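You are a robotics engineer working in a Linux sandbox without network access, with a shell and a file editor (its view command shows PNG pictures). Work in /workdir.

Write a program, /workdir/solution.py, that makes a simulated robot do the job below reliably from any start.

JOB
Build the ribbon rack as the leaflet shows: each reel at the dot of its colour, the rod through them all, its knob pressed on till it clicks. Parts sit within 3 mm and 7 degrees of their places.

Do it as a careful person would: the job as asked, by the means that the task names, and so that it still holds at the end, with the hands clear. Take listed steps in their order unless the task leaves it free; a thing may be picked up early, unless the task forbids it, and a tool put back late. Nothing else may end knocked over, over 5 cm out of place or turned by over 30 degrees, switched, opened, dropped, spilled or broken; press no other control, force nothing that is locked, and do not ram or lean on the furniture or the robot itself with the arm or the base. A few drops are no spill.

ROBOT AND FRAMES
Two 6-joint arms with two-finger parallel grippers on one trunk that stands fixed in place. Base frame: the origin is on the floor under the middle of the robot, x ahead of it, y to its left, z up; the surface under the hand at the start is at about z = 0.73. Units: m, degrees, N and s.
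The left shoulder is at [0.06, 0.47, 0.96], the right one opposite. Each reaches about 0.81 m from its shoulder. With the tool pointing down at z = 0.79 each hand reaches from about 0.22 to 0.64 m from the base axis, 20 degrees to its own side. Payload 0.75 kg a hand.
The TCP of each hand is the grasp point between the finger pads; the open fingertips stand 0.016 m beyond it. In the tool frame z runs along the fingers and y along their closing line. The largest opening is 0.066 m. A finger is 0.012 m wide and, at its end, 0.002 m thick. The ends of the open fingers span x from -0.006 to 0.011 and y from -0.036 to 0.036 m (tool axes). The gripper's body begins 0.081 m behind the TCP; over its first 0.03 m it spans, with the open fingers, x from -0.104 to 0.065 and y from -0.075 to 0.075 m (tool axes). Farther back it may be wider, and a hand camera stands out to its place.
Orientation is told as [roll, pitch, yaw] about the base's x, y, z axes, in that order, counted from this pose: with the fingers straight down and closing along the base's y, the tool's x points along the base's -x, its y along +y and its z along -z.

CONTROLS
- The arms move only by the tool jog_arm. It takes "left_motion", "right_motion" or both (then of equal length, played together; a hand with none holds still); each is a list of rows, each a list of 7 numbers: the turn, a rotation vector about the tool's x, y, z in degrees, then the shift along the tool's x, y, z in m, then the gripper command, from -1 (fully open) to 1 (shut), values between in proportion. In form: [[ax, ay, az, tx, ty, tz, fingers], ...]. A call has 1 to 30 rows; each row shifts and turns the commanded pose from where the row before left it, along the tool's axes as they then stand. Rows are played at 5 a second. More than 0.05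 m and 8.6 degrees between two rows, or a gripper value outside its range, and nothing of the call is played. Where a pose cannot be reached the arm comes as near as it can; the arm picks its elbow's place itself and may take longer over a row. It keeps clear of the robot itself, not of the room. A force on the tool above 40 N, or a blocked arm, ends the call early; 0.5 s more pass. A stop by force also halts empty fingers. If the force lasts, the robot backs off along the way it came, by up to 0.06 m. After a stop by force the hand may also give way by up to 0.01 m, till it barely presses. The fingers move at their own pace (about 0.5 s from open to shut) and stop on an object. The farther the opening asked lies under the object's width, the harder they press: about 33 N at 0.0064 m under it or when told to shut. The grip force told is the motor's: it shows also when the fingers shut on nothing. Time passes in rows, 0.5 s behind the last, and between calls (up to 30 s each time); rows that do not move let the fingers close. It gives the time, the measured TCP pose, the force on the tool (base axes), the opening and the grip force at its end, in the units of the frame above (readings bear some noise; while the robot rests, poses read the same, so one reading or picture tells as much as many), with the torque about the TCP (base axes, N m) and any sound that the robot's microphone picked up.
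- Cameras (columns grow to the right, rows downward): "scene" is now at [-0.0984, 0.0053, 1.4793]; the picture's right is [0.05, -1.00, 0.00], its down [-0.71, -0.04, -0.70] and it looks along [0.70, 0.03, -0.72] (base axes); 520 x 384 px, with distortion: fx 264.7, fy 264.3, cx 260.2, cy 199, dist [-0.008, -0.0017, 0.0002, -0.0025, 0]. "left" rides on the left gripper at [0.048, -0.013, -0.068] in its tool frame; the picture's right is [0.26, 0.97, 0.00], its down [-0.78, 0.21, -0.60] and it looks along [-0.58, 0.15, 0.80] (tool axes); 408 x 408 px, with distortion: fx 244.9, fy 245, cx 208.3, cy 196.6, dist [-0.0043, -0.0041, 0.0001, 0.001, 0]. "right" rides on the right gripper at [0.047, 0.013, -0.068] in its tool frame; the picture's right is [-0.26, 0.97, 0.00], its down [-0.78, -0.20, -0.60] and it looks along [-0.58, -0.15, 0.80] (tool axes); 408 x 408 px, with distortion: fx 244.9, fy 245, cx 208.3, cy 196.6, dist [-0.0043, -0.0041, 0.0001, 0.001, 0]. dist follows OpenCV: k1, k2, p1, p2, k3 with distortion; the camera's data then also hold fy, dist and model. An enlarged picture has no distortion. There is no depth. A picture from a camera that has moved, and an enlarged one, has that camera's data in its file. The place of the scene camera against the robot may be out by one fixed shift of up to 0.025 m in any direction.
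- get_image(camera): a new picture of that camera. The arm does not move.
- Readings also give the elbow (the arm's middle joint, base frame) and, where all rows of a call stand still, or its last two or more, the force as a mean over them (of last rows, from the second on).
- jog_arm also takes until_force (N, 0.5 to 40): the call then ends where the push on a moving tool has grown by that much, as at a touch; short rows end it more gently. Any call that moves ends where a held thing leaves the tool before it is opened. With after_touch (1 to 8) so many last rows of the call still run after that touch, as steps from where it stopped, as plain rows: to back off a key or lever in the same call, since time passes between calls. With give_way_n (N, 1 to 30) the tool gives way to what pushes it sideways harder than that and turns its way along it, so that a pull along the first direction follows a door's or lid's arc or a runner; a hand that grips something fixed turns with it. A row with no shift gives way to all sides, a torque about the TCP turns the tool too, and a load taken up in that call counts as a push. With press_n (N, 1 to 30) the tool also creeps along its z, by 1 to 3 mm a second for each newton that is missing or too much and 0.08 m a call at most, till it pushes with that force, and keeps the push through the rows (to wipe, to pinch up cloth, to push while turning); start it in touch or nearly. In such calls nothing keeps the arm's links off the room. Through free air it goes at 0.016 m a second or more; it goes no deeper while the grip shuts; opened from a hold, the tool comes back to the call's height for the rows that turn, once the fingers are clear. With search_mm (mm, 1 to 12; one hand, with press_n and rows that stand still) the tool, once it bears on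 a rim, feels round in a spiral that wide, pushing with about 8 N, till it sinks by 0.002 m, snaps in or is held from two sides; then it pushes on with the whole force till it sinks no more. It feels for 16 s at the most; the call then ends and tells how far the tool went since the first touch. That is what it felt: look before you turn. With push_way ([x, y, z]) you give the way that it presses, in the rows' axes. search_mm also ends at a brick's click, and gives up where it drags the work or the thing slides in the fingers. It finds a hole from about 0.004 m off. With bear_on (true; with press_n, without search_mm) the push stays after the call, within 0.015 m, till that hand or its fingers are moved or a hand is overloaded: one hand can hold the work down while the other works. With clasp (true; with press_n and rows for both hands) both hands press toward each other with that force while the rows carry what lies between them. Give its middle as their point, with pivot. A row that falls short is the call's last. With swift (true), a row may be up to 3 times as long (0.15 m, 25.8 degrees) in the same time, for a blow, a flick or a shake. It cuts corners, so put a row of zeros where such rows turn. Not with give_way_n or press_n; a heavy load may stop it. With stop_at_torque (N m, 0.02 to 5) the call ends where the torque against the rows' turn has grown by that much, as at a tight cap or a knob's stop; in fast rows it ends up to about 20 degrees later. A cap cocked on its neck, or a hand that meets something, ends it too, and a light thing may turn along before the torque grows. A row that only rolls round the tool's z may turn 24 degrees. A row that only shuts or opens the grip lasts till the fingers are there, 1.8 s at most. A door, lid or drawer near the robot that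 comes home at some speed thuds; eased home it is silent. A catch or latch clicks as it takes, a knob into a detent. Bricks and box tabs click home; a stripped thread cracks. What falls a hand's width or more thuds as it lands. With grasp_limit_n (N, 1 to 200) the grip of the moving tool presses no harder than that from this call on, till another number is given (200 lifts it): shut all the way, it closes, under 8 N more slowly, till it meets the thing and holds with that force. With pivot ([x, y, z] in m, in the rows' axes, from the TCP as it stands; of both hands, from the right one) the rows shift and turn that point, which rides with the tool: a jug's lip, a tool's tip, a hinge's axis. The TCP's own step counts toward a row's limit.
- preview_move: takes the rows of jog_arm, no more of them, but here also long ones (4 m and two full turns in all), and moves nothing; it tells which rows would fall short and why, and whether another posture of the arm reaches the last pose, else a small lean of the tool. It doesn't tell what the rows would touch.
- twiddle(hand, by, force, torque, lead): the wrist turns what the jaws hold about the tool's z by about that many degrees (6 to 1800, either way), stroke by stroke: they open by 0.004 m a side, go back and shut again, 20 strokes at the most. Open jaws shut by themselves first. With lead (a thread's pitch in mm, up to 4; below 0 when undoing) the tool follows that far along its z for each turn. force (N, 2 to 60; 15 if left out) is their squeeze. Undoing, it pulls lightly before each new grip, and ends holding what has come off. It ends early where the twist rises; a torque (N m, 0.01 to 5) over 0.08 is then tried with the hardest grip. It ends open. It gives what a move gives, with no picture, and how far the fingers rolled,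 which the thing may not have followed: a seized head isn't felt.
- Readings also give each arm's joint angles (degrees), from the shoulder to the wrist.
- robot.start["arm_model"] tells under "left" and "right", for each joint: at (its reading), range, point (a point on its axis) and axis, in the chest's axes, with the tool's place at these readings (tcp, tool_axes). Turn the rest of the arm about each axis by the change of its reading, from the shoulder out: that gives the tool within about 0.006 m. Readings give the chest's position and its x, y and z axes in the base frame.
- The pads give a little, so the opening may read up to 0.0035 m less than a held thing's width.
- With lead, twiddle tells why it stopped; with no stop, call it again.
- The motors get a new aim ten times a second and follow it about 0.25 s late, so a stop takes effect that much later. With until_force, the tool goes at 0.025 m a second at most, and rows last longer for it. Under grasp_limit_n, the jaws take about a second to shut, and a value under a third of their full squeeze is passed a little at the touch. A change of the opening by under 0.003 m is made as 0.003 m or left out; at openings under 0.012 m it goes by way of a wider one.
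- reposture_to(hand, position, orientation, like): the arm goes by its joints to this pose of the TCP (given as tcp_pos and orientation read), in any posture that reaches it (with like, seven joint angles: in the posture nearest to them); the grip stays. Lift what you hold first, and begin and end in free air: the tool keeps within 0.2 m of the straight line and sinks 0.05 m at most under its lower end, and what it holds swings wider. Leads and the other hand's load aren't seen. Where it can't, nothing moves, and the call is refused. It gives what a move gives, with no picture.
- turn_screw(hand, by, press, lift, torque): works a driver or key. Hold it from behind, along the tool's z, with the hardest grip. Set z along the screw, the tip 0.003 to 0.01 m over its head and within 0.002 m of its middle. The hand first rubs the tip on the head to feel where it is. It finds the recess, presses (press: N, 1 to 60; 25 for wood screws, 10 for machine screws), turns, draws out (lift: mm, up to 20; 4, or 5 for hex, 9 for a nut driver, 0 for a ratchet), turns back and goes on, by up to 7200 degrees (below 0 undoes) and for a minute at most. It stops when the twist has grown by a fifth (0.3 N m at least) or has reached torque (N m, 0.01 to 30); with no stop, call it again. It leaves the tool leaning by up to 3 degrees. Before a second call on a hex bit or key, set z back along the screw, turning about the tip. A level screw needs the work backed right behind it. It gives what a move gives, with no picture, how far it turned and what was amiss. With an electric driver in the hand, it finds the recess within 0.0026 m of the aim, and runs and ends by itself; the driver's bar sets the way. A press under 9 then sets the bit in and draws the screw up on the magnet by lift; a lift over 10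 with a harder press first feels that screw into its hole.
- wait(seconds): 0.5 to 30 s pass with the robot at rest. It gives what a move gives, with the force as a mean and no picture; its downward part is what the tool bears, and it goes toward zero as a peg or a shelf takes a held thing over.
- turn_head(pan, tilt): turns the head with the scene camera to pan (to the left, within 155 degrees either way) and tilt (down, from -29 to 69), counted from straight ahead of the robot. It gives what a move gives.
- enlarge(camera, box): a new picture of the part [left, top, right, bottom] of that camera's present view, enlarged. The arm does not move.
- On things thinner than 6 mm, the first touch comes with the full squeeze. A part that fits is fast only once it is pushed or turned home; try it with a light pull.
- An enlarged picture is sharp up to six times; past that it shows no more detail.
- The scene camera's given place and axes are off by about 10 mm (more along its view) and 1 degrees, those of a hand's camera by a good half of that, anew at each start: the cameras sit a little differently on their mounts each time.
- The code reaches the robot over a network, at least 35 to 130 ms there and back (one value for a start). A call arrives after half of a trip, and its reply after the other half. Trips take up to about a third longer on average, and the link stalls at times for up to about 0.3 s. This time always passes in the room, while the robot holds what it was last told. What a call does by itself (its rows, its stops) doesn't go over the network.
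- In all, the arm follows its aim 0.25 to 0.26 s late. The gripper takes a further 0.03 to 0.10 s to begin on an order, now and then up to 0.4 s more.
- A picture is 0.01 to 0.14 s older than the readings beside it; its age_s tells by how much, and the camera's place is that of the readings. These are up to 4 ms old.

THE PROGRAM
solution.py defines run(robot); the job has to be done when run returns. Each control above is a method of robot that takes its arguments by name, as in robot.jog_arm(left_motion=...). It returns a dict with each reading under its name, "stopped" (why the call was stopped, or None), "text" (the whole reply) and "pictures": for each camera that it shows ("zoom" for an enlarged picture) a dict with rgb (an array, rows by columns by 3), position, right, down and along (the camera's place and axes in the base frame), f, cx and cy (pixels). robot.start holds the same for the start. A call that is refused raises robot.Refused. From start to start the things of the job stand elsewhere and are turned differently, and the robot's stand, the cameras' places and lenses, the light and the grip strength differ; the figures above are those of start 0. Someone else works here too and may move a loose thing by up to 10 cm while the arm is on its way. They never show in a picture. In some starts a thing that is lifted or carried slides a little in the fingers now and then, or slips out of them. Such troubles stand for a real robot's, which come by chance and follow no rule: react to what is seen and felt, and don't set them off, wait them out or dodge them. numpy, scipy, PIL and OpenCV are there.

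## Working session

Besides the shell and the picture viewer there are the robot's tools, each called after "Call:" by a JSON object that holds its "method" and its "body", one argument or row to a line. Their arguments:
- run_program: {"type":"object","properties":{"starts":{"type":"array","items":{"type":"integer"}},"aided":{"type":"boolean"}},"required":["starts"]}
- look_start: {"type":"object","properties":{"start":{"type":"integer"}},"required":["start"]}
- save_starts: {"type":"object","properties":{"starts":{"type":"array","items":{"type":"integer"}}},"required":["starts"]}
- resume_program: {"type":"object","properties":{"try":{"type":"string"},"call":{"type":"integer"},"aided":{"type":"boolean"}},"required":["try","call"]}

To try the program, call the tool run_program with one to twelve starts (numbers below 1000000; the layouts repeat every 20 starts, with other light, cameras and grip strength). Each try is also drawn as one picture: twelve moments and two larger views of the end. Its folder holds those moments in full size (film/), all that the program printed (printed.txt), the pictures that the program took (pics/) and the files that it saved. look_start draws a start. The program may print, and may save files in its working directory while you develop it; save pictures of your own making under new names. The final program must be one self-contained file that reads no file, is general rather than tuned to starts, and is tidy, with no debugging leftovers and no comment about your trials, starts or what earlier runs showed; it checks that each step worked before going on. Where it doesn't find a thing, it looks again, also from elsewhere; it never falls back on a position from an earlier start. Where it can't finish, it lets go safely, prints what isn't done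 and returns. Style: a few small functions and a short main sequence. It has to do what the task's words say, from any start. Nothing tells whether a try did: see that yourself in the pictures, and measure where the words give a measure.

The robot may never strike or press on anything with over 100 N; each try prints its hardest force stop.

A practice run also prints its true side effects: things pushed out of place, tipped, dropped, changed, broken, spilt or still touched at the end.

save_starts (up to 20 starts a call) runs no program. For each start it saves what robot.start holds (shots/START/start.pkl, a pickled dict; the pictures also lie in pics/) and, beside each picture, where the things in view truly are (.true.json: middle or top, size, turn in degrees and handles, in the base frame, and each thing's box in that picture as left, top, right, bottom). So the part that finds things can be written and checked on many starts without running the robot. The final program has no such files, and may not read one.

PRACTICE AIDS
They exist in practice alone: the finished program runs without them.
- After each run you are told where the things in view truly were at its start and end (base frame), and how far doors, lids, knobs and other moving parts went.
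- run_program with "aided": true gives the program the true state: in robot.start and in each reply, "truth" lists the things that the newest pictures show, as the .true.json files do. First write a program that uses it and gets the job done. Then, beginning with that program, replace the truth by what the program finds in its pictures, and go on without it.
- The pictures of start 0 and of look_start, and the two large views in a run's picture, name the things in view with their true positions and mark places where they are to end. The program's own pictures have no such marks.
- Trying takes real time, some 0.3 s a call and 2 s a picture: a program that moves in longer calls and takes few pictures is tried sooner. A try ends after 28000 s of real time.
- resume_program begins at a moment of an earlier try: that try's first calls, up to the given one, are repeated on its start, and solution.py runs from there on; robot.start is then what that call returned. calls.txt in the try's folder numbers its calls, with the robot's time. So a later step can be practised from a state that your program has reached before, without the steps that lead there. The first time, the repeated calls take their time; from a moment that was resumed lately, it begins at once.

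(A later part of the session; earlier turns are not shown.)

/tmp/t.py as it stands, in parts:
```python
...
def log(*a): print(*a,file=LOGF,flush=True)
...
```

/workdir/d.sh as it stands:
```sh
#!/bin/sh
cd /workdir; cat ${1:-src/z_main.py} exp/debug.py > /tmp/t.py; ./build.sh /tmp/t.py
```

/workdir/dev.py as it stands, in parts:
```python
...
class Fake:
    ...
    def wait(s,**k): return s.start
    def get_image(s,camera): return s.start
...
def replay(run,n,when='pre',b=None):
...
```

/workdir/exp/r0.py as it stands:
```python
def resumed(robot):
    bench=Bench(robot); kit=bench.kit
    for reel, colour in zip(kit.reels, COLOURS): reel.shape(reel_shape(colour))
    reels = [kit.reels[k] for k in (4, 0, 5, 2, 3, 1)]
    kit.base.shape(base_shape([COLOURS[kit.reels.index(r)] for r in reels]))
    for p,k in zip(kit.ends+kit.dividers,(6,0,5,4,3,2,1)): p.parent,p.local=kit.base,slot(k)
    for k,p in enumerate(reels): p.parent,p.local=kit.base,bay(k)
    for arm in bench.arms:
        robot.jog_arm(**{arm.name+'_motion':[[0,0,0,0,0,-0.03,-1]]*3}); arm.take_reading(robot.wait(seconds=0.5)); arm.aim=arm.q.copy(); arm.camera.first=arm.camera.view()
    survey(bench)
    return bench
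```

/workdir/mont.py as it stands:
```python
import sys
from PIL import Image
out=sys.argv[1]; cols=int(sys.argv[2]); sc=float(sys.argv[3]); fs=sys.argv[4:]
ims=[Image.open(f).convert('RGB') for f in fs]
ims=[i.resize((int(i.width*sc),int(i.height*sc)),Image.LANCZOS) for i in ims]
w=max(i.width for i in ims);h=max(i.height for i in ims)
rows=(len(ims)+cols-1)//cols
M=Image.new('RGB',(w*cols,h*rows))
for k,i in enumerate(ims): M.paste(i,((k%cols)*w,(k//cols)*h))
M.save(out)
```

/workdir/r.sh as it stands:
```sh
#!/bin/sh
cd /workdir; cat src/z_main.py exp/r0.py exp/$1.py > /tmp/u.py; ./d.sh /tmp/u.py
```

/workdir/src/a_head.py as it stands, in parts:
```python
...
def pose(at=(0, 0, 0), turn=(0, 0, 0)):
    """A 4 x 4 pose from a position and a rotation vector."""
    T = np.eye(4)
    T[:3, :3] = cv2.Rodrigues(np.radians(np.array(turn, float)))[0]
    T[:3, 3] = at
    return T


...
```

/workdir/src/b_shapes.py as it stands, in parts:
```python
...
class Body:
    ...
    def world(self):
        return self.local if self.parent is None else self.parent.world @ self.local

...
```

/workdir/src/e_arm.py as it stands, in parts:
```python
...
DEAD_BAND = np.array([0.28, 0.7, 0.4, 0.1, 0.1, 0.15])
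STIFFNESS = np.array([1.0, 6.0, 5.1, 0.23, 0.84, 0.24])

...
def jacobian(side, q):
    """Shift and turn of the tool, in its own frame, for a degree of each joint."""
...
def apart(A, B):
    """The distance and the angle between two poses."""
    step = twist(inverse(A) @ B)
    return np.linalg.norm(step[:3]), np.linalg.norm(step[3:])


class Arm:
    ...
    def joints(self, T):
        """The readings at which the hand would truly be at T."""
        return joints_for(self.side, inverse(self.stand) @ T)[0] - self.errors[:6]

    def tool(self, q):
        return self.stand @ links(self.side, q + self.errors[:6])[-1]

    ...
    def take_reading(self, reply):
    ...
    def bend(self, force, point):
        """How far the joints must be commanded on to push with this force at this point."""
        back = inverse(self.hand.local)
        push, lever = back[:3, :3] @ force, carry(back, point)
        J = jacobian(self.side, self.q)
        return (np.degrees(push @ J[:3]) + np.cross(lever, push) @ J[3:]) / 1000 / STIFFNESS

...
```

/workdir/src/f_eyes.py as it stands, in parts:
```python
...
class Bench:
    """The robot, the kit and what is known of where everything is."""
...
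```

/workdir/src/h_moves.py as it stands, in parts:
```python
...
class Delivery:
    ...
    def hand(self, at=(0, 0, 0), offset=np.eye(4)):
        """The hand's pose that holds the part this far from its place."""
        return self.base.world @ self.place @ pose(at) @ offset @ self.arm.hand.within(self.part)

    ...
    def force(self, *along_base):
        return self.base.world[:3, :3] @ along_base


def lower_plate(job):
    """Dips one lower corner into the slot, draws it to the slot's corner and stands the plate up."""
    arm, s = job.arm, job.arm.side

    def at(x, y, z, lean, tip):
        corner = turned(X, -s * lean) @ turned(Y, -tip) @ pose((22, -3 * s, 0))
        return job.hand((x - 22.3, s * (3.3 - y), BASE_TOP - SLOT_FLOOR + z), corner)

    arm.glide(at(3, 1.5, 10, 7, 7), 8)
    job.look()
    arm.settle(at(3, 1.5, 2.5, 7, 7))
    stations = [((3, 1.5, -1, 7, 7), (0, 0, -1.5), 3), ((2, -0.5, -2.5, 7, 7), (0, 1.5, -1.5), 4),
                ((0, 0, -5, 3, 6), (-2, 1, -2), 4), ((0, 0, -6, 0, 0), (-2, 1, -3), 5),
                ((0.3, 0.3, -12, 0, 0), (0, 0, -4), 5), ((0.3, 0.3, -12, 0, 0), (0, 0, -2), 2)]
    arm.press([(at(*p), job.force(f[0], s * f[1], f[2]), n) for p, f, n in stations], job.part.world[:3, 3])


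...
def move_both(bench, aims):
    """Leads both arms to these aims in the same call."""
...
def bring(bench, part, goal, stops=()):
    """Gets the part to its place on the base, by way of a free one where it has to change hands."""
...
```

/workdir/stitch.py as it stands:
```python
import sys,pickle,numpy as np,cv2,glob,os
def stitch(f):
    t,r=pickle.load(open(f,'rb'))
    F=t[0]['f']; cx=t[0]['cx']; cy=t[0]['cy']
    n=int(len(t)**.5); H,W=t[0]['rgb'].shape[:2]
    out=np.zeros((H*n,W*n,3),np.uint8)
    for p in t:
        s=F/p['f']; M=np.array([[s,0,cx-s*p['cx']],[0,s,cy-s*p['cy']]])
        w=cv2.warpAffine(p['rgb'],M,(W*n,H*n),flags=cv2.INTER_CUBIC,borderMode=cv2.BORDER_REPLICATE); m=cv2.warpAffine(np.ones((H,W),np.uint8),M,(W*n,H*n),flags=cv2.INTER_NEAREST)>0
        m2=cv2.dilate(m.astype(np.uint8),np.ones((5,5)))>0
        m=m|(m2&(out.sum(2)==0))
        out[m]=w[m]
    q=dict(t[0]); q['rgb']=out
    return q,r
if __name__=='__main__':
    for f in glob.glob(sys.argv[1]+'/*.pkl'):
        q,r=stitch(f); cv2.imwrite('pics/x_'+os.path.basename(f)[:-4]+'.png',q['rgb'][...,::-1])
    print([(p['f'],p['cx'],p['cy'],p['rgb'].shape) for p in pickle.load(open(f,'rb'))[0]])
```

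View /workdir/runs/022_start2/film.png

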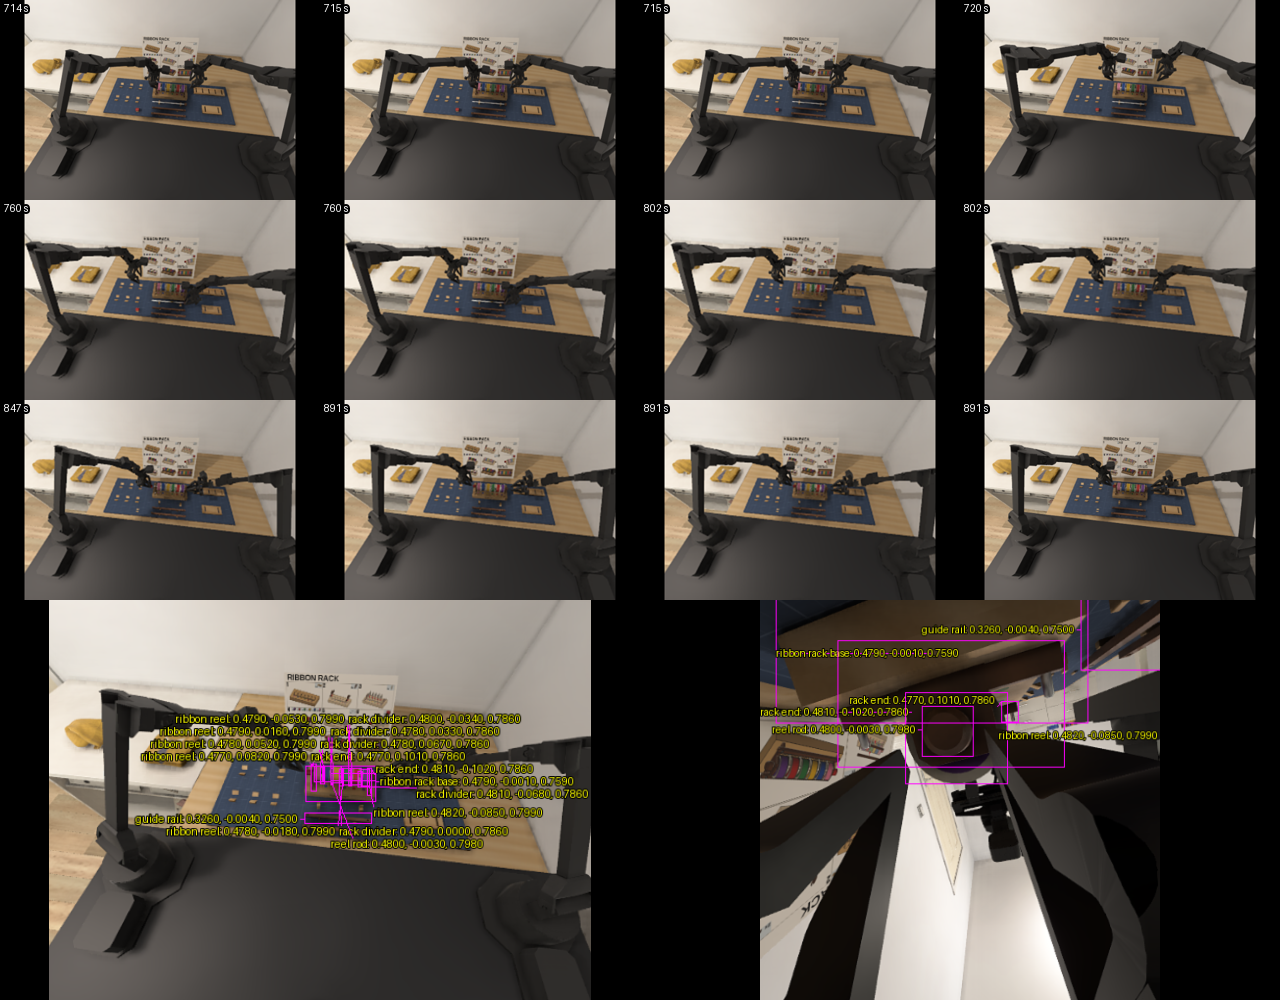

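```bash
cd /workdir; tail -26 runs/022_start2/calls.txt | tr '\n' ';'; cat > t17.py <<'E'
from dev import *
b,arm,free,s=replay('022',39,'post'); kit=b.kit
for a in b.arms:
    a.q=a.joints(a.hand.local)
    for push in (12,15,20):
        d=a.bend(kit.base.world[:3,:3]@(0,-a.side*push,0),kit.knob.world[:3,3]); T=a.tool(a.q+d)
        print(a.name,push,d,T[:3,3]-a.hand.local[:3,3],apart(T,a.hand.local))
E
python3 t17.py; grep -n "STIFF\|stiff" t*.py exp/*.py | head
```

```text
695 867.4 s get_image;696 867.6 s enlarge;697 867.6 s enlarge;698 870.6 s jog_arm;699 872.4 s jog_arm;700 874.1 s jog_arm;701 874.2 s get_image;702 874.4 s enlarge;703 874.4 s enlarge;704 877.4 s jog_arm;705 879.4 s jog_arm;706 879.4 s get_image;707 879.7 s enlarge;708 879.7 s enlarge;709 882.6 s jog_arm;710 882.6 s get_image;711 882.9 s enlarge;712 882.9 s enlarge;713 885.3 s jog_arm;714 887.2 s jog_arm;715 888.4 s jog_arm;716 890.3 s jog_arm;717 890.4 s get_image;718 890.6 s enlarge;719 891.1 s get_image;720 891.2 s enlarge;left 12 [ 4.9  -0.16 -0.43  6.24  0.09  0.  ] [-29.58 -47.29  13.09] (np.float64(57.29592051581745), np.float64(5.210342799757083))
left 15 [ 6.12 -0.2  -0.53  7.8   0.11  0.  ] [-37.62 -58.61  16.52] (np.float64(71.57610069863863), np.float64(6.520286415866167))
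left 20 [ 8.16 -0.27 -0.71 10.4   0.15  0.  ] [-51.54 -77.    22.36] (np.float64(95.32220141568159), np.float64(8.709317889775491))
right 12 [ 5.01 -0.11 -0.26  2.52  0.94 -0.03] [-26.07  38.75   8.96] (np.float64(47.55598933010534), np.float64(4.289016353725757))
right 15 [ 6.27 -0.13 -0.32  3.16  1.17 -0.04] [-33.13  48.08  11.22] (np.float64(59.46382100902371), np.float64(5.364001175638392))
right 20 [ 8.36 -0.18 -0.43  4.21  1.57 -0.05] [-45.39  63.29  15.02] (np.float64(79.31870526375812), np.float64(7.157841778555021))
```

```bash
cd /workdir; cat > exp/r4.py <<'E'
def run(robot):
    bench=Bench(robot); L,R=bench.arms
    for a in bench.arms: a.width=0
    P=(L.hand.local[:3,3]+R.hand.local[:3,3])/2; axis=np.array([-0.0175,1,0]); P[2]=799
    rest=[a.aim.copy() for a in bench.arms]; H=[a.hand.local.copy() for a in bench.arms]
    def say(w,r): log(w,[a.hand.local[:3,3]-h[:3,3] for a,h in zip(bench.arms,H)],['%.1f'%apart(a.hand.local,h)[1] for a,h in zip(bench.arms,H)],L.force,R.force,r['stopped'],r.get('heard'))
    def read(r):
        for a in bench.arms: a.take_reading(r)
        return r
    for push in (3,6,9,12,13,14,15,16,17):
        r=move_both(bench,[q+a.bend(-a.side*push*axis,P) for q,a in zip(rest,bench.arms)]); say('push %d'%push,r)
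        if r['stopped']: break
        if push in (3,6,12): say('  wait',read(robot.wait(seconds=3)))
    say('rest',move_both(bench,rest))
    still=[[0,0,0,0,0,0,1]]*15
    for n in (15,30):
        try:
            r=read(robot.jog_arm(left_motion=still,right_motion=still,clasp=True,press_n=n)); say('clasp %d'%n,r); log([l for l in r['text'].split('\n')[-4:]])
        except robot.Refused as e: log('refused',e)
        say('  wait',read(robot.wait(seconds=1)))
    robot.get_image(camera='left')
E
./r.sh r4
```

```text
(no output)
```

Call:
{"method": "resume_program", "body": {
  "try": "022_start2",
  "call": 712
}}

```text
start 2: the program ran to its end; ended at 921 s after 22 calls; force stops 1, the hardest at 40 N; side effects: rr rod is still touched; rr knob is still touched; picture: runs/023_start2/film.png
truly, at the start (base frame, m): ribbon rack base middle [0.479, -0.001, 0.759], turned -89.0 degrees; rack end middle [0.359, -0.253, 0.766], turned -89.0 degrees; rack end middle [0.361, -0.343, 0.766], turned -89.0 degrees; rack divider middle [0.523, -0.2, 0.766], turned -89.0 degrees; rack divider middle [0.524, -0.248, 0.766], turned -89.0 degrees; rack divider middle [0.525, -0.296, 0.766], turned -89.0 degrees; rack divider middle [0.526, -0.344, 0.766], turned -89.0 degrees; rack divider middle [0.527, -0.392, 0.766], turned -89.0 degrees; ribbon reel middle [0.377, 0.302, 0.767], turned 1.0 degrees; ribbon reel middle [0.504, 0.23, 0.767], turned 1.0 degrees; ribbon reel middle [0.376, 0.377, 0.767], turned 1.0 degrees; ribbon reel middle [0.501, 0.38, 0.767], turned 1.0 degrees; ribbon reel middle [0.379, 0.227, 0.767], turned 1.0 degrees; ribbon reel middle [0.502, 0.305, 0.767], turned 1.0 degrees; reel rod middle [0.373, -0.004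, 0.755], turned -179.0 degrees; guide rail middle [0.326, -0.004, 0.75], turned -89.0 degrees
truly, at the end (base frame, m): ribbon rack base middle [0.504, -0.003, 0.759], turned -88.0 degrees; rack end middle [0.5, 0.099, 0.786], turned -88.0 degrees; rack end middle [0.509, -0.104, 0.786], turned -88.0 degrees; rack divider middle [0.502, 0.065, 0.786], turned -88.0 degrees; rack divider middle [0.503, 0.031, 0.786], turned -88.0 degrees; rack divider middle [0.505, -0.002, 0.786], turned -88.0 degrees; rack divider middle [0.506, -0.036, 0.786], turned -88.0 degrees; rack divider middle [0.508, -0.07, 0.786], turned -88.0 degrees; ribbon reel middle [0.501, 0.08, 0.799], turned -178.0 degrees; ribbon reel middle [0.502, 0.05, 0.799], turned 2.0 degrees; ribbon reel middle [0.505, 0.014, 0.799], turned -178.0 degrees; ribbon reel middle [0.504, -0.02, 0.799], turned 2.0 degrees; ribbon reel middle [0.506, -0.054, 0.799], turned 2.0 degrees; ribbon reel middle [0.509, -0.086, 0.799], turned 2.0 degrees; reel rod middle [0.504, -0.005, 0.798], turned -178.0 degrees; guide rail middle [0.327, -0.004, 0.75], turned -89.0 degrees
```

```bash
cd /workdir; cut -c1-420 runs/023_start2/log.txt
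```

```text
push 3 [array([0.1, 0.1, 0.0]), array([-0.0, -0.1,  0.1])] ['0.1', '0.1'] [-0.5  6.5  2.7] [-2.6 -6.2  2.1] None None
  wait [array([ 0.0,  0.0, -0.1]), array([-0.0, -0.2,  0.1])] ['0.2', '0.2'] [-0.4  5.7  4.2] [-1.2 -6.3  2.6] None None
push 6 [array([ 0.1,  0.0, -0.2]), array([ 0.2, -0.3,  0.1])] ['0.6', '0.1'] [-1.6 12.8  2.2] [ -0.5 -11.4   2.5] None None
  wait [array([-0.0, -0.1, -0.3]), array([ 0.2, -0.5,  0.1])] ['0.9', '0.2'] [-1.2 11.0  3.4] [ -0.9 -10.6   2.5] None None
push 9 [array([ 0.0, -0.1, -0.1]), array([ 0.5, -0.5,  0.3])] ['1.4', '0.5'] [-1.3 17.3  1.0] [ -1.6 -17.1   2.3] None None
push 12 [array([-0.2,  0.0, -0.3]), array([ 0.8, -0.5,  0.6])] ['2.0', '0.7'] [-2.4 23.0  1.4] [ -3.8 -22.7   3.4] None None
  wait [array([ 0.1,  0.1, -0.4]), array([ 0.9, -0.4,  0.6])] ['2.2', '0.9'] [-2.6 22.5  1.3] [ -3.6 -21.6   2.1] None None
push 13 [array([ 0.4,  0.0, -0.2]), array([ 1.0, -0.5,  0.5])] ['2.5', '1.0'] [-1.2 23.3  0.5] [ -1.6 -22.9   1.6] None None
push 14 [array([ 0.1, -0.1, -0.5]), array([ 1.1, -0.5,  0.7])] ['2.9', '1.2'] [-2.1 25.7  1.1] [ -3.5 -25.4   2.9] None None
push 15 [array([ 0.3, -0.1, -0.6]), array([ 1.1, -0.4,  0.8])] ['3.1', '1.4'] [-0.7 25.2  1.5] [ -2.6 -25.0   2.4] None None
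push 16 [array([ 0.2, -1.2,  0.2]), array([ 1.2, -0.3,  0.9])] ['3.8', '1.5'] [ 0.0 26.9  0.6] [ -3.7 -26.0   1.8] None None
   STOPPED 16 stopped in row 4 (left hand): the arm was blocked; the commanded pose is now the measured one
   TEXT 16 stopped in row 4 (left hand): the arm was blocked; the commanded pose is now the measured one
push 17 [array([-0.3, -1.7,  0.7]), array([0.8, 0.0, 0.7])] ['3.8', '1.5'] [-0.9  1.0 -0.1] [-0.6 -0.3 -0.3] stopped in row 4 (left hand): the arm was blocked; the commanded pose is now the measured one None
rest [array([-0.2, -0.7,  0.0]), array([-0.2,  1.0,  0.0])] ['1.0', '0.8'] [-0.5 -0.4  4.6] [-1.2 -0.2  3.3] None None
clasp 15 [array([ 2.4, -0.1, -0.3]), array([2.2, 1.7, 0.2])] ['1.7', '0.7'] [-12.3  15.6  10.3] [-12.6 -16.7   8.8] None None
['chest position: [-0.0007, 0.0001, 0.9599]', 'chest axes: [[1.0, 0.0, 0.0008], [0.0, 1.0, 0.0], [-0.0008, 0.0, 1.0]]', 'head pan, tilt: [6.1, 55.7]', 'stops so far: 2']
  wait [array([ 2.6, -0.1, -0.3]), array([2.4, 1.7, 0.2])] ['1.7', '0.6'] [-11.8  14.0   9.0] [-11.9 -15.1   7.3] None None
   STOPPED 20 stopped in row 10 (left hand): the force on the tool passed its limit at 40 N (the readings are from after the stop); the commanded pose is now the measured one
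   TEXT 20 stopped in row 10 (left hand): the force on the tool passed its limit at 40 N (the readings are from after the stop); the commanded pose is now the measured one
clasp 30 [array([23.1, -2.9, -0.2]), array([26.0,  2.6, -0.7])] ['3.2', '3.8'] [ 1.9 -0.3  3.5] [ 2.0  1.4 -0.3] stopped in row 10 (left hand): the force on the tool passed its limit at 40 N (the readings are from after the stop); the commanded pose is now the measured one None
['chest axes: [[1.0, 0.0, 0.0], [0.0, 1.0, 0.0], [0.0, 0.0, 1.0]]', 'head pan, tilt: [6.1, 55.7]', 'stops so far: 3, the hardest at 40 N', 'stopped in row 10 (left hand): the force on the tool passed its limit at 40 N (the readings are from after the stop); the commanded pose is now the measured one']
  wait [array([22.6, -2.8, -0.2]), array([25.5,  2.7, -0.7])] ['3.1', '3.5'] [ 1.8 -0.4  1.3] [ 2.3  1.6 -0.2] None None
```

```bash
cd /workdir; cat > exp/r4.py <<'E'
def run(robot):
    np.set_printoptions(precision=2)
    bench=Bench(robot); L,R=bench.arms
    for a in bench.arms: a.width=0
    P=(L.hand.local[:3,3]+R.hand.local[:3,3])/2; axis=np.array([-0.0175,1,0]); P[2]=799
    rest=[a.aim.copy() for a in bench.arms]
    def say(w,r):
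        for a in bench.arms:
            B=a.hand.local[:3,:3].T; J=jacobian(a.side,a.q)
            tau=np.degrees(B@a.force@J[:3])/1000+B@np.array(r[a.name+'_ft_torque'])@J[3:]
            log(w,a.name[0],'lag',a.aim-a.q,'tau',tau,'dq',a.q-rest[a.side<0])
    for push in (0,3,6,9,12,14,9,3):
        r=move_both(bench,[q+a.bend(-a.side*push*axis,P) for q,a in zip(rest,bench.arms)]); 
        r=robot.wait(seconds=1)
        for a in bench.arms: a.take_reading(r)
        say('push %2d'%push,r)
E
./r.sh r4
```

```text
(no output)
```

Call:
{"method": "resume_program", "body": {
  "try": "022_start2",
  "call": 712
}}

```text
start 2: the program ran to its end; ended at 911 s after 20 calls; force stops 0; side effects: rr rod is still touched; rr knob is still touched; picture: runs/024_start2/film.png
truly, at the start (base frame, m): ribbon rack base middle [0.479, -0.001, 0.759], turned -89.0 degrees; rack end middle [0.359, -0.253, 0.766], turned -89.0 degrees; rack end middle [0.361, -0.343, 0.766], turned -89.0 degrees; rack divider middle [0.523, -0.2, 0.766], turned -89.0 degrees; rack divider middle [0.524, -0.248, 0.766], turned -89.0 degrees; rack divider middle [0.525, -0.296, 0.766], turned -89.0 degrees; rack divider middle [0.526, -0.344, 0.766], turned -89.0 degrees; rack divider middle [0.527, -0.392, 0.766], turned -89.0 degrees; ribbon reel middle [0.377, 0.302, 0.767], turned 1.0 degrees; ribbon reel middle [0.504, 0.23, 0.767], turned 1.0 degrees; ribbon reel middle [0.376, 0.377, 0.767], turned 1.0 degrees; ribbon reel middle [0.501, 0.38, 0.767], turned 1.0 degrees; ribbon reel middle [0.379, 0.227, 0.767], turned 1.0 degrees; ribbon reel middle [0.502, 0.305, 0.767], turned 1.0 degrees; reel rod middle [0.373, -0.004, 0.755], turned -179.0 degrees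; guide rail middle [0.326, -0.004, 0.75], turned -89.0 degrees
truly, at the end (base frame, m): ribbon rack base middle [0.479, -0.001, 0.759], turned -89.0 degrees; rack end middle [0.477, 0.101, 0.786], turned -89.0 degrees; rack end middle [0.482, -0.103, 0.786], turned -89.0 degrees; rack divider middle [0.478, 0.068, 0.786], turned -89.0 degrees; rack divider middle [0.479, 0.034, 0.786], turned -89.0 degrees; rack divider middle [0.479, 0.0, 0.786], turned -89.0 degrees; rack divider middle [0.48, -0.034, 0.786], turned -89.0 degrees; rack divider middle [0.481, -0.068, 0.786], turned -89.0 degrees; ribbon reel middle [0.478, 0.083, 0.799], turned -178.0 degrees; ribbon reel middle [0.479, 0.052, 0.799], turned 1.0 degrees; ribbon reel middle [0.48, 0.016, 0.799], turned -179.0 degrees; ribbon reel middle [0.479, -0.018, 0.799], turned 1.0 degrees; ribbon reel middle [0.48, -0.053, 0.799], turned 1.0 degrees; ribbon reel middle [0.482, -0.085, 0.799], turned 1.0 degrees; reel rod middle [0.48, -0.003, 0.798], turned -179.0 degrees; guide rail middle [0.327, -0.004, 0.75], turned -89.0 degrees
```

```bash
cd /workdir; grep " l " runs/024_start2/log.txt;  grep " r " runs/024_start2/log.txt
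```

```text
push  0 l lag [-0.03  0.05 -0.04  0.12  0.11  0.06] tau [-0.32 -1.76 -0.63  0.38  0.11  0.22] dq [ 0.03 -0.05  0.04 -0.12 -0.11 -0.06]
push  3 l lag [ 1.28 -0.02 -0.17  1.42 -0.02  0.18] tau [-2.11 -0.30  0.64 -0.57 -0.02  0.07] dq [-0.05 -0.02  0.07  0.17  0.01 -0.18]
push  6 l lag [ 2.59 -0.06 -0.51  2.29  0.23  0.43] tau [-4.46  0.48  2.22 -1.60  0.35 -0.12] dq [-0.13 -0.02  0.30  0.90 -0.26 -0.44]
push  9 l lag [ 3.90 -0.19 -0.58  3.42  0.08  0.41] tau [-5.51  0.32  2.60 -1.99  0.41 -0.25] dq [-0.22  0.07  0.26  1.31 -0.10 -0.41]
push 12 l lag [ 5.29 -0.28 -0.83  4.22 -0.04  0.34] tau [-7.91  1.33  4.05 -2.84  0.41 -0.27] dq [-0.38  0.12  0.40  2.09  0.03 -0.34]
push 14 l lag [ 6.28 -0.35 -0.92  4.50 -0.00  0.44] tau [-9.38  1.35  4.52 -3.23  0.40 -0.29] dq [-0.55  0.16  0.43  2.83  0.03 -0.46]
push  9 l lag [ 4.18 -0.27 -0.76  2.16 -0.01  0.49] tau [-5.64  0.20  2.58 -1.67  0.38 -0.08] dq [-0.50  0.15  0.45  2.55  0.04 -0.48]
push  3 l lag [ 1.42 -0.10 -0.28  0.60  0.12  0.18] tau [-2.23 -1.80 -0.13 -0.14  0.05  0.17] dq [-0.19  0.06  0.17  0.97 -0.11 -0.18]
push  0 r lag [ 0.00 -0.04  0.09  0.10 -0.06 -0.01] tau [-0.22 -1.53 -0.27  0.13  0.65 -0.04] dq [-0.00  0.04 -0.09 -0.10  0.06  0.01]
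push  3 r lag [ 1.29 -0.05  0.02  0.88  0.12 -0.20] tau [-1.89 -0.77  0.24 -0.34  0.12 -0.04] dq [-0.01  0.02 -0.08 -0.14  0.09  0.20]
push  6 r lag [ 2.63 -0.09 -0.10  1.47  0.30 -0.04] tau [-3.99 -0.47  0.83 -0.71 -0.12 -0.08] dq [-0.08  0.04 -0.03  0.02  0.13  0.04]
push  9 r lag [ 4.00 -0.17 -0.16  2.07  0.33 -0.28] tau [-5.14 -0.21  1.99 -1.26  0.12 -0.11] dq [-0.17  0.08 -0.04  0.14  0.31  0.28]
push 12 r lag [ 5.30 -0.22 -0.34  2.29  0.49 -0.16] tau [-7.30  0.50  2.69 -1.57 -0.30 -0.09] dq [-0.19  0.11  0.08  0.66  0.36  0.17]
push 14 r lag [ 6.20 -0.28 -0.38  2.52  0.51 -0.14] tau [-8.52  0.78  3.43 -1.91 -0.34 -0.10] dq [-0.24  0.16  0.09  0.86  0.49  0.16]
push  9 r lag [ 4.00 -0.29 -0.24  1.42  0.19 -0.26] tau [-5.29  0.47  1.82 -1.00 -0.26 -0.04] dq [-0.17  0.21  0.05  0.75  0.45  0.28]
push  3 r lag [ 1.38 -0.29  0.12  0.43 -0.27 -0.20] tau [-2.34 -0.98  0.18 -0.11  0.17 -0.02] dq [-0.10  0.26 -0.19  0.29  0.48  0.20]
```

```bash
cd /workdir
python3 - <<'E'
def sub(f,a,b):
    s=open(f).read(); assert s.count(a)==1,(f,a,s.count(a)); open(f,'w').write(s.replace(a,b))
sub('src/e_arm.py',"[1.0, 6.0, 5.1, 0.23, 0.84, 0.24]","[1.42, 8.0, 6.5, 0.8, 1.6, 0.8]")
sub('src/h_moves.py',"""    stations = [((3, 1.5, -1, 7, 7), (0, 0, -1.5), 3), ((2, -0.5, -2.5, 7, 7), (0, 1.5, -1.5), 4),
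                ((0, 0, -5, 3, 6), (-2, 1, -2), 4), ((0, 0, -6, 0, 0), (-2, 1, -3), 5),
                ((0.3, 0.3, -12, 0, 0), (0, 0, -4), 5), ((0.3, 0.3, -12, 0, 0), (0, 0, -2), 2)]""",
"""    stations = [((3, 1.5, -1, 7, 7), (0, 0, -2.2), 3), ((2, -0.5, -2.5, 7, 7), (0, 2.2, -2.2), 4),
                ((0, 0, -5, 3, 6), (-3, 1.5, -3), 4), ((0, 0, -6, 0, 0), (-3, 1.5, -4.5), 5),
                ((0.3, 0.3, -12, 0, 0), (0, 0, -6), 5), ((0.3, 0.3, -12, 0, 0), (0, 0, -3), 2)]""")
E
cat > exp/r5.py <<'E'
def run(robot):
    bench=resumed(robot,True); kit=bench.kit
    bring(bench,kit.rails[0],pose((50,0,48)))
    bring(bench,kit.rails[1],pose((-50,0,48)))
E
python3 - <<'E'
s=open('/workdir/exp/r0.py').read()
s=s.replace("def resumed(robot):","def resumed(robot,rod=False):").replace("    for arm in bench.arms:\n","    if rod:\n        for p,y in ((kit.rod,-1),(kit.knob,116)): p.parent,p.local=kit.base,pose((0,y,59))\n    for arm in bench.arms:\n")
open('/workdir/exp/r0.py','w').write(s)
E
./r.sh r5
```

```text
(no output)
```

Call:
{"method": "resume_program", "body": {
  "try": "022_start2",
  "call": 720
}}

```text
start 2: the program ran to its end; ended at 1011 s after 105 calls; force stops 0; side effects: none; picture: runs/025_start2/film.png
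truly, at the start (base frame, m): ribbon rack base middle [0.479, -0.001, 0.759], turned -89.0 degrees; rack end middle [0.359, -0.253, 0.766], turned -89.0 degrees; rack end middle [0.361, -0.343, 0.766], turned -89.0 degrees; rack divider middle [0.523, -0.2, 0.766], turned -89.0 degrees; rack divider middle [0.524, -0.248, 0.766], turned -89.0 degrees; rack divider middle [0.525, -0.296, 0.766], turned -89.0 degrees; rack divider middle [0.526, -0.344, 0.766], turned -89.0 degrees; rack divider middle [0.527, -0.392, 0.766], turned -89.0 degrees; ribbon reel middle [0.377, 0.302, 0.767], turned 1.0 degrees; ribbon reel middle [0.504, 0.23, 0.767], turned 1.0 degrees; ribbon reel middle [0.376, 0.377, 0.767], turned 1.0 degrees; ribbon reel middle [0.501, 0.38, 0.767], turned 1.0 degrees; ribbon reel middle [0.379, 0.227, 0.767], turned 1.0 degrees; ribbon reel middle [0.502, 0.305, 0.767], turned 1.0 degrees; reel rod middle [0.373, -0.004, 0.755], turned -179.0 degrees; guide rail middle [0.326, -0.004, 0.75], turned -89.0 degrees
truly, at the end (base frame, m): ribbon rack base middle [0.479, -0.001, 0.759], turned -89.0 degrees; rack end middle [0.476, 0.101, 0.786], turned -90.0 degrees; rack end middle [0.481, -0.102, 0.786], turned -89.0 degrees; rack divider middle [0.478, 0.067, 0.786], turned -89.0 degrees; rack divider middle [0.478, 0.033, 0.786], turned -89.0 degrees; rack divider middle [0.479, 0.0, 0.786], turned -89.0 degrees; rack divider middle [0.48, -0.034, 0.786], turned -89.0 degrees; rack divider middle [0.481, -0.068, 0.786], turned -89.0 degrees; ribbon reel middle [0.477, 0.082, 0.799], turned -179.0 degrees; ribbon reel middle [0.478, 0.052, 0.799], turned 1.0 degrees; ribbon reel middle [0.479, 0.016, 0.799], turned -179.0 degrees; ribbon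 reel middle [0.478, -0.018, 0.799], turned 1.0 degrees; ribbon reel middle [0.481, -0.053, 0.799], turned 2.0 degrees; ribbon reel middle [0.482, -0.085, 0.799], turned 1.0 degrees; guide rail middle [0.529, 0.0, 0.787], turned -89.0 degrees; guide rail middle [0.429, -0.001, 0.787], turned -89.0 degrees
```

```bash
cd /workdir; cut -c1-200 runs/025_start2/log.txt | tail -60; cat runs/025_start2/printed.txt | tail
```

```text
  s001 c13 survey l 0.84 | hand 12.7/6.1
  s002 c15 survey l 0.94 | hand 1.8/0.6
  s003 c17 survey l 0.91 | hand 4.4/0.5
  s004 c20 survey r 0.92 | hand 13.1/2.6
  s005 c22 survey r 0.93 | hand 1.3/0.3
  s006 c24 survey r 0.72 | hand 1.3/0.4
plan c24 48s rail cost 6.2 left tilt 14 at [  -0.0 -105.7   13.3] -> y 0
  s007 c26 stand_by r 0.79 | hand 0.7/0.2 | base 0.6/0.2 (0.94 175)
  s008 c28 take l 0.88 | hand 2.2/0.6 | rail 0.2/0.1 (0.99 93) | base 0.5/0.0 (0.89 95)
  s009 c30 take l 0.90 | hand 0.6/0.2 | rail 0.2/0.1 (0.98 95) | base 0.2/0.0 (0.93 43)
  s010 c35 take l 0.88 | hand 0.7/0.1 | rail 1.6/0.4 (0.96 76) | base 0.1/0.0 (1.00 26)
take c35 61s True open 11.3 grip err [ 0.6  0.1  0.9  0.1 -0.0 -0.4]
  s011 c41 put l 0.72 | hand 1.5/0.4 | grasp 1.8/0.6 (0.95 155) | base 0.6/0.1 (0.89 327) miss [ 1.3  3.3 51.5  0.2 -0.1  0.9]
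  s012 c44 lower_rail l 0.78 | hand 0.6/0.3 | grasp 0.5/0.3 (0.94 220) | base 0.3/0.1 (0.77 133) miss [-1.3 -0.9 18.8  0.0  0.8  0.2]
  s013 c52 lower_rail l 0.83 | hand 0.5/0.1 | grasp 0.3/0.1 (0.93 222) | base 0.1/0.0 (0.82 146) miss [ 0.6  0.0 14.6 -0.2  0.1 -0.1]
  s014 c59 put l 0.73 | hand 0.9/0.3 | grasp 0.6/0.7 (0.86 245) | base 0.4/0.3 (1.00 113) miss [ 1.6 -0.5 -1.3  0.8 -0.1  0.2]
  s015 c63 put l 0.74 | hand 0.7/0.4 | rail 0.7/0.2 (0.78 277) | base 0.1/0.1 (0.99 118)
put c63 122s rail at [51.0 -0.6 46.4  0.9 -0.3  0.4] base [54.9  0.1  0.2]
plan c63 122s rail cost 3.0 right tilt 14 at [ -0.0 -40.7  13.3] -> y 0
  s016 c65 stand_by l 0.87 | hand 1.1/0.2 | base 0.3/0.0 (0.96 144)
  s017 c67 take r 0.83 | hand 2.3/0.3 | rail 0.2/0.2 (1.00 116) | base 0.3/0.1 (1.00 21)
  s018 c69 take r 0.82 | hand 0.4/0.1 | rail 0.1/0.1 (0.98 94) | base 0.1/0.0 (1.00 8)
  s019 c77 take r 0.93 | hand 0.5/0.2 | rail 0.1/0.2 (0.94 50) | base 0.0/0.0 (0.00 0)
take c77 139s True open 10.8 grip err [ 1.4  0.2  0.9 -0.2  0.2 -0.1]
  s020 c83 put r 0.82 | hand 1.2/0.6 | grasp 1.4/0.2 (0.90 287) | base 0.3/0.0 (0.96 411) miss [ 0.9 -3.7 52.8 -0.3  0.6 -0.4]
  s021 c86 lower_rail r 0.74 | hand 0.4/0.1 | grasp 0.6/0.3 (0.72 162) | base 0.1/0.0 (0.96 227) miss [-1.3 -1.3 21.9 -0.3  0.6 -0.2]
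  s022 c94 lower_rail r 0.71 | hand 0.6/0.1 | grasp 0.4/0.3 (0.60 171) | base 0.0/0.0 (0.93 238) miss [-0.7 -0.4 15.9  0.4  0.2  0.1]
  s023 c101 put r 0.64 | hand 0.7/0.2 | grasp 0.4/0.1 (0.52 167) | base 0.2/0.1 (0.88 230) miss [ 0.4  0.1 -0.3  0.2 -0.4 -0.2]
  s024 c105 put r 0.62 | hand 1.4/0.3 | rail 0.7/0.3 (0.44 243) | base 0.5/0.1 (0.96 301)
put c105 188s rail at [-49.5   0.8  47.9   0.0  -0.2  -0.2] base [54.7  0.7  0.2]
```

```bash
cd /workdir/runs/025_start2; python3 ../../mont.py ../../pics/m1.png 1 0.9 s013* s022* s024*
```

```text
(no output)
```

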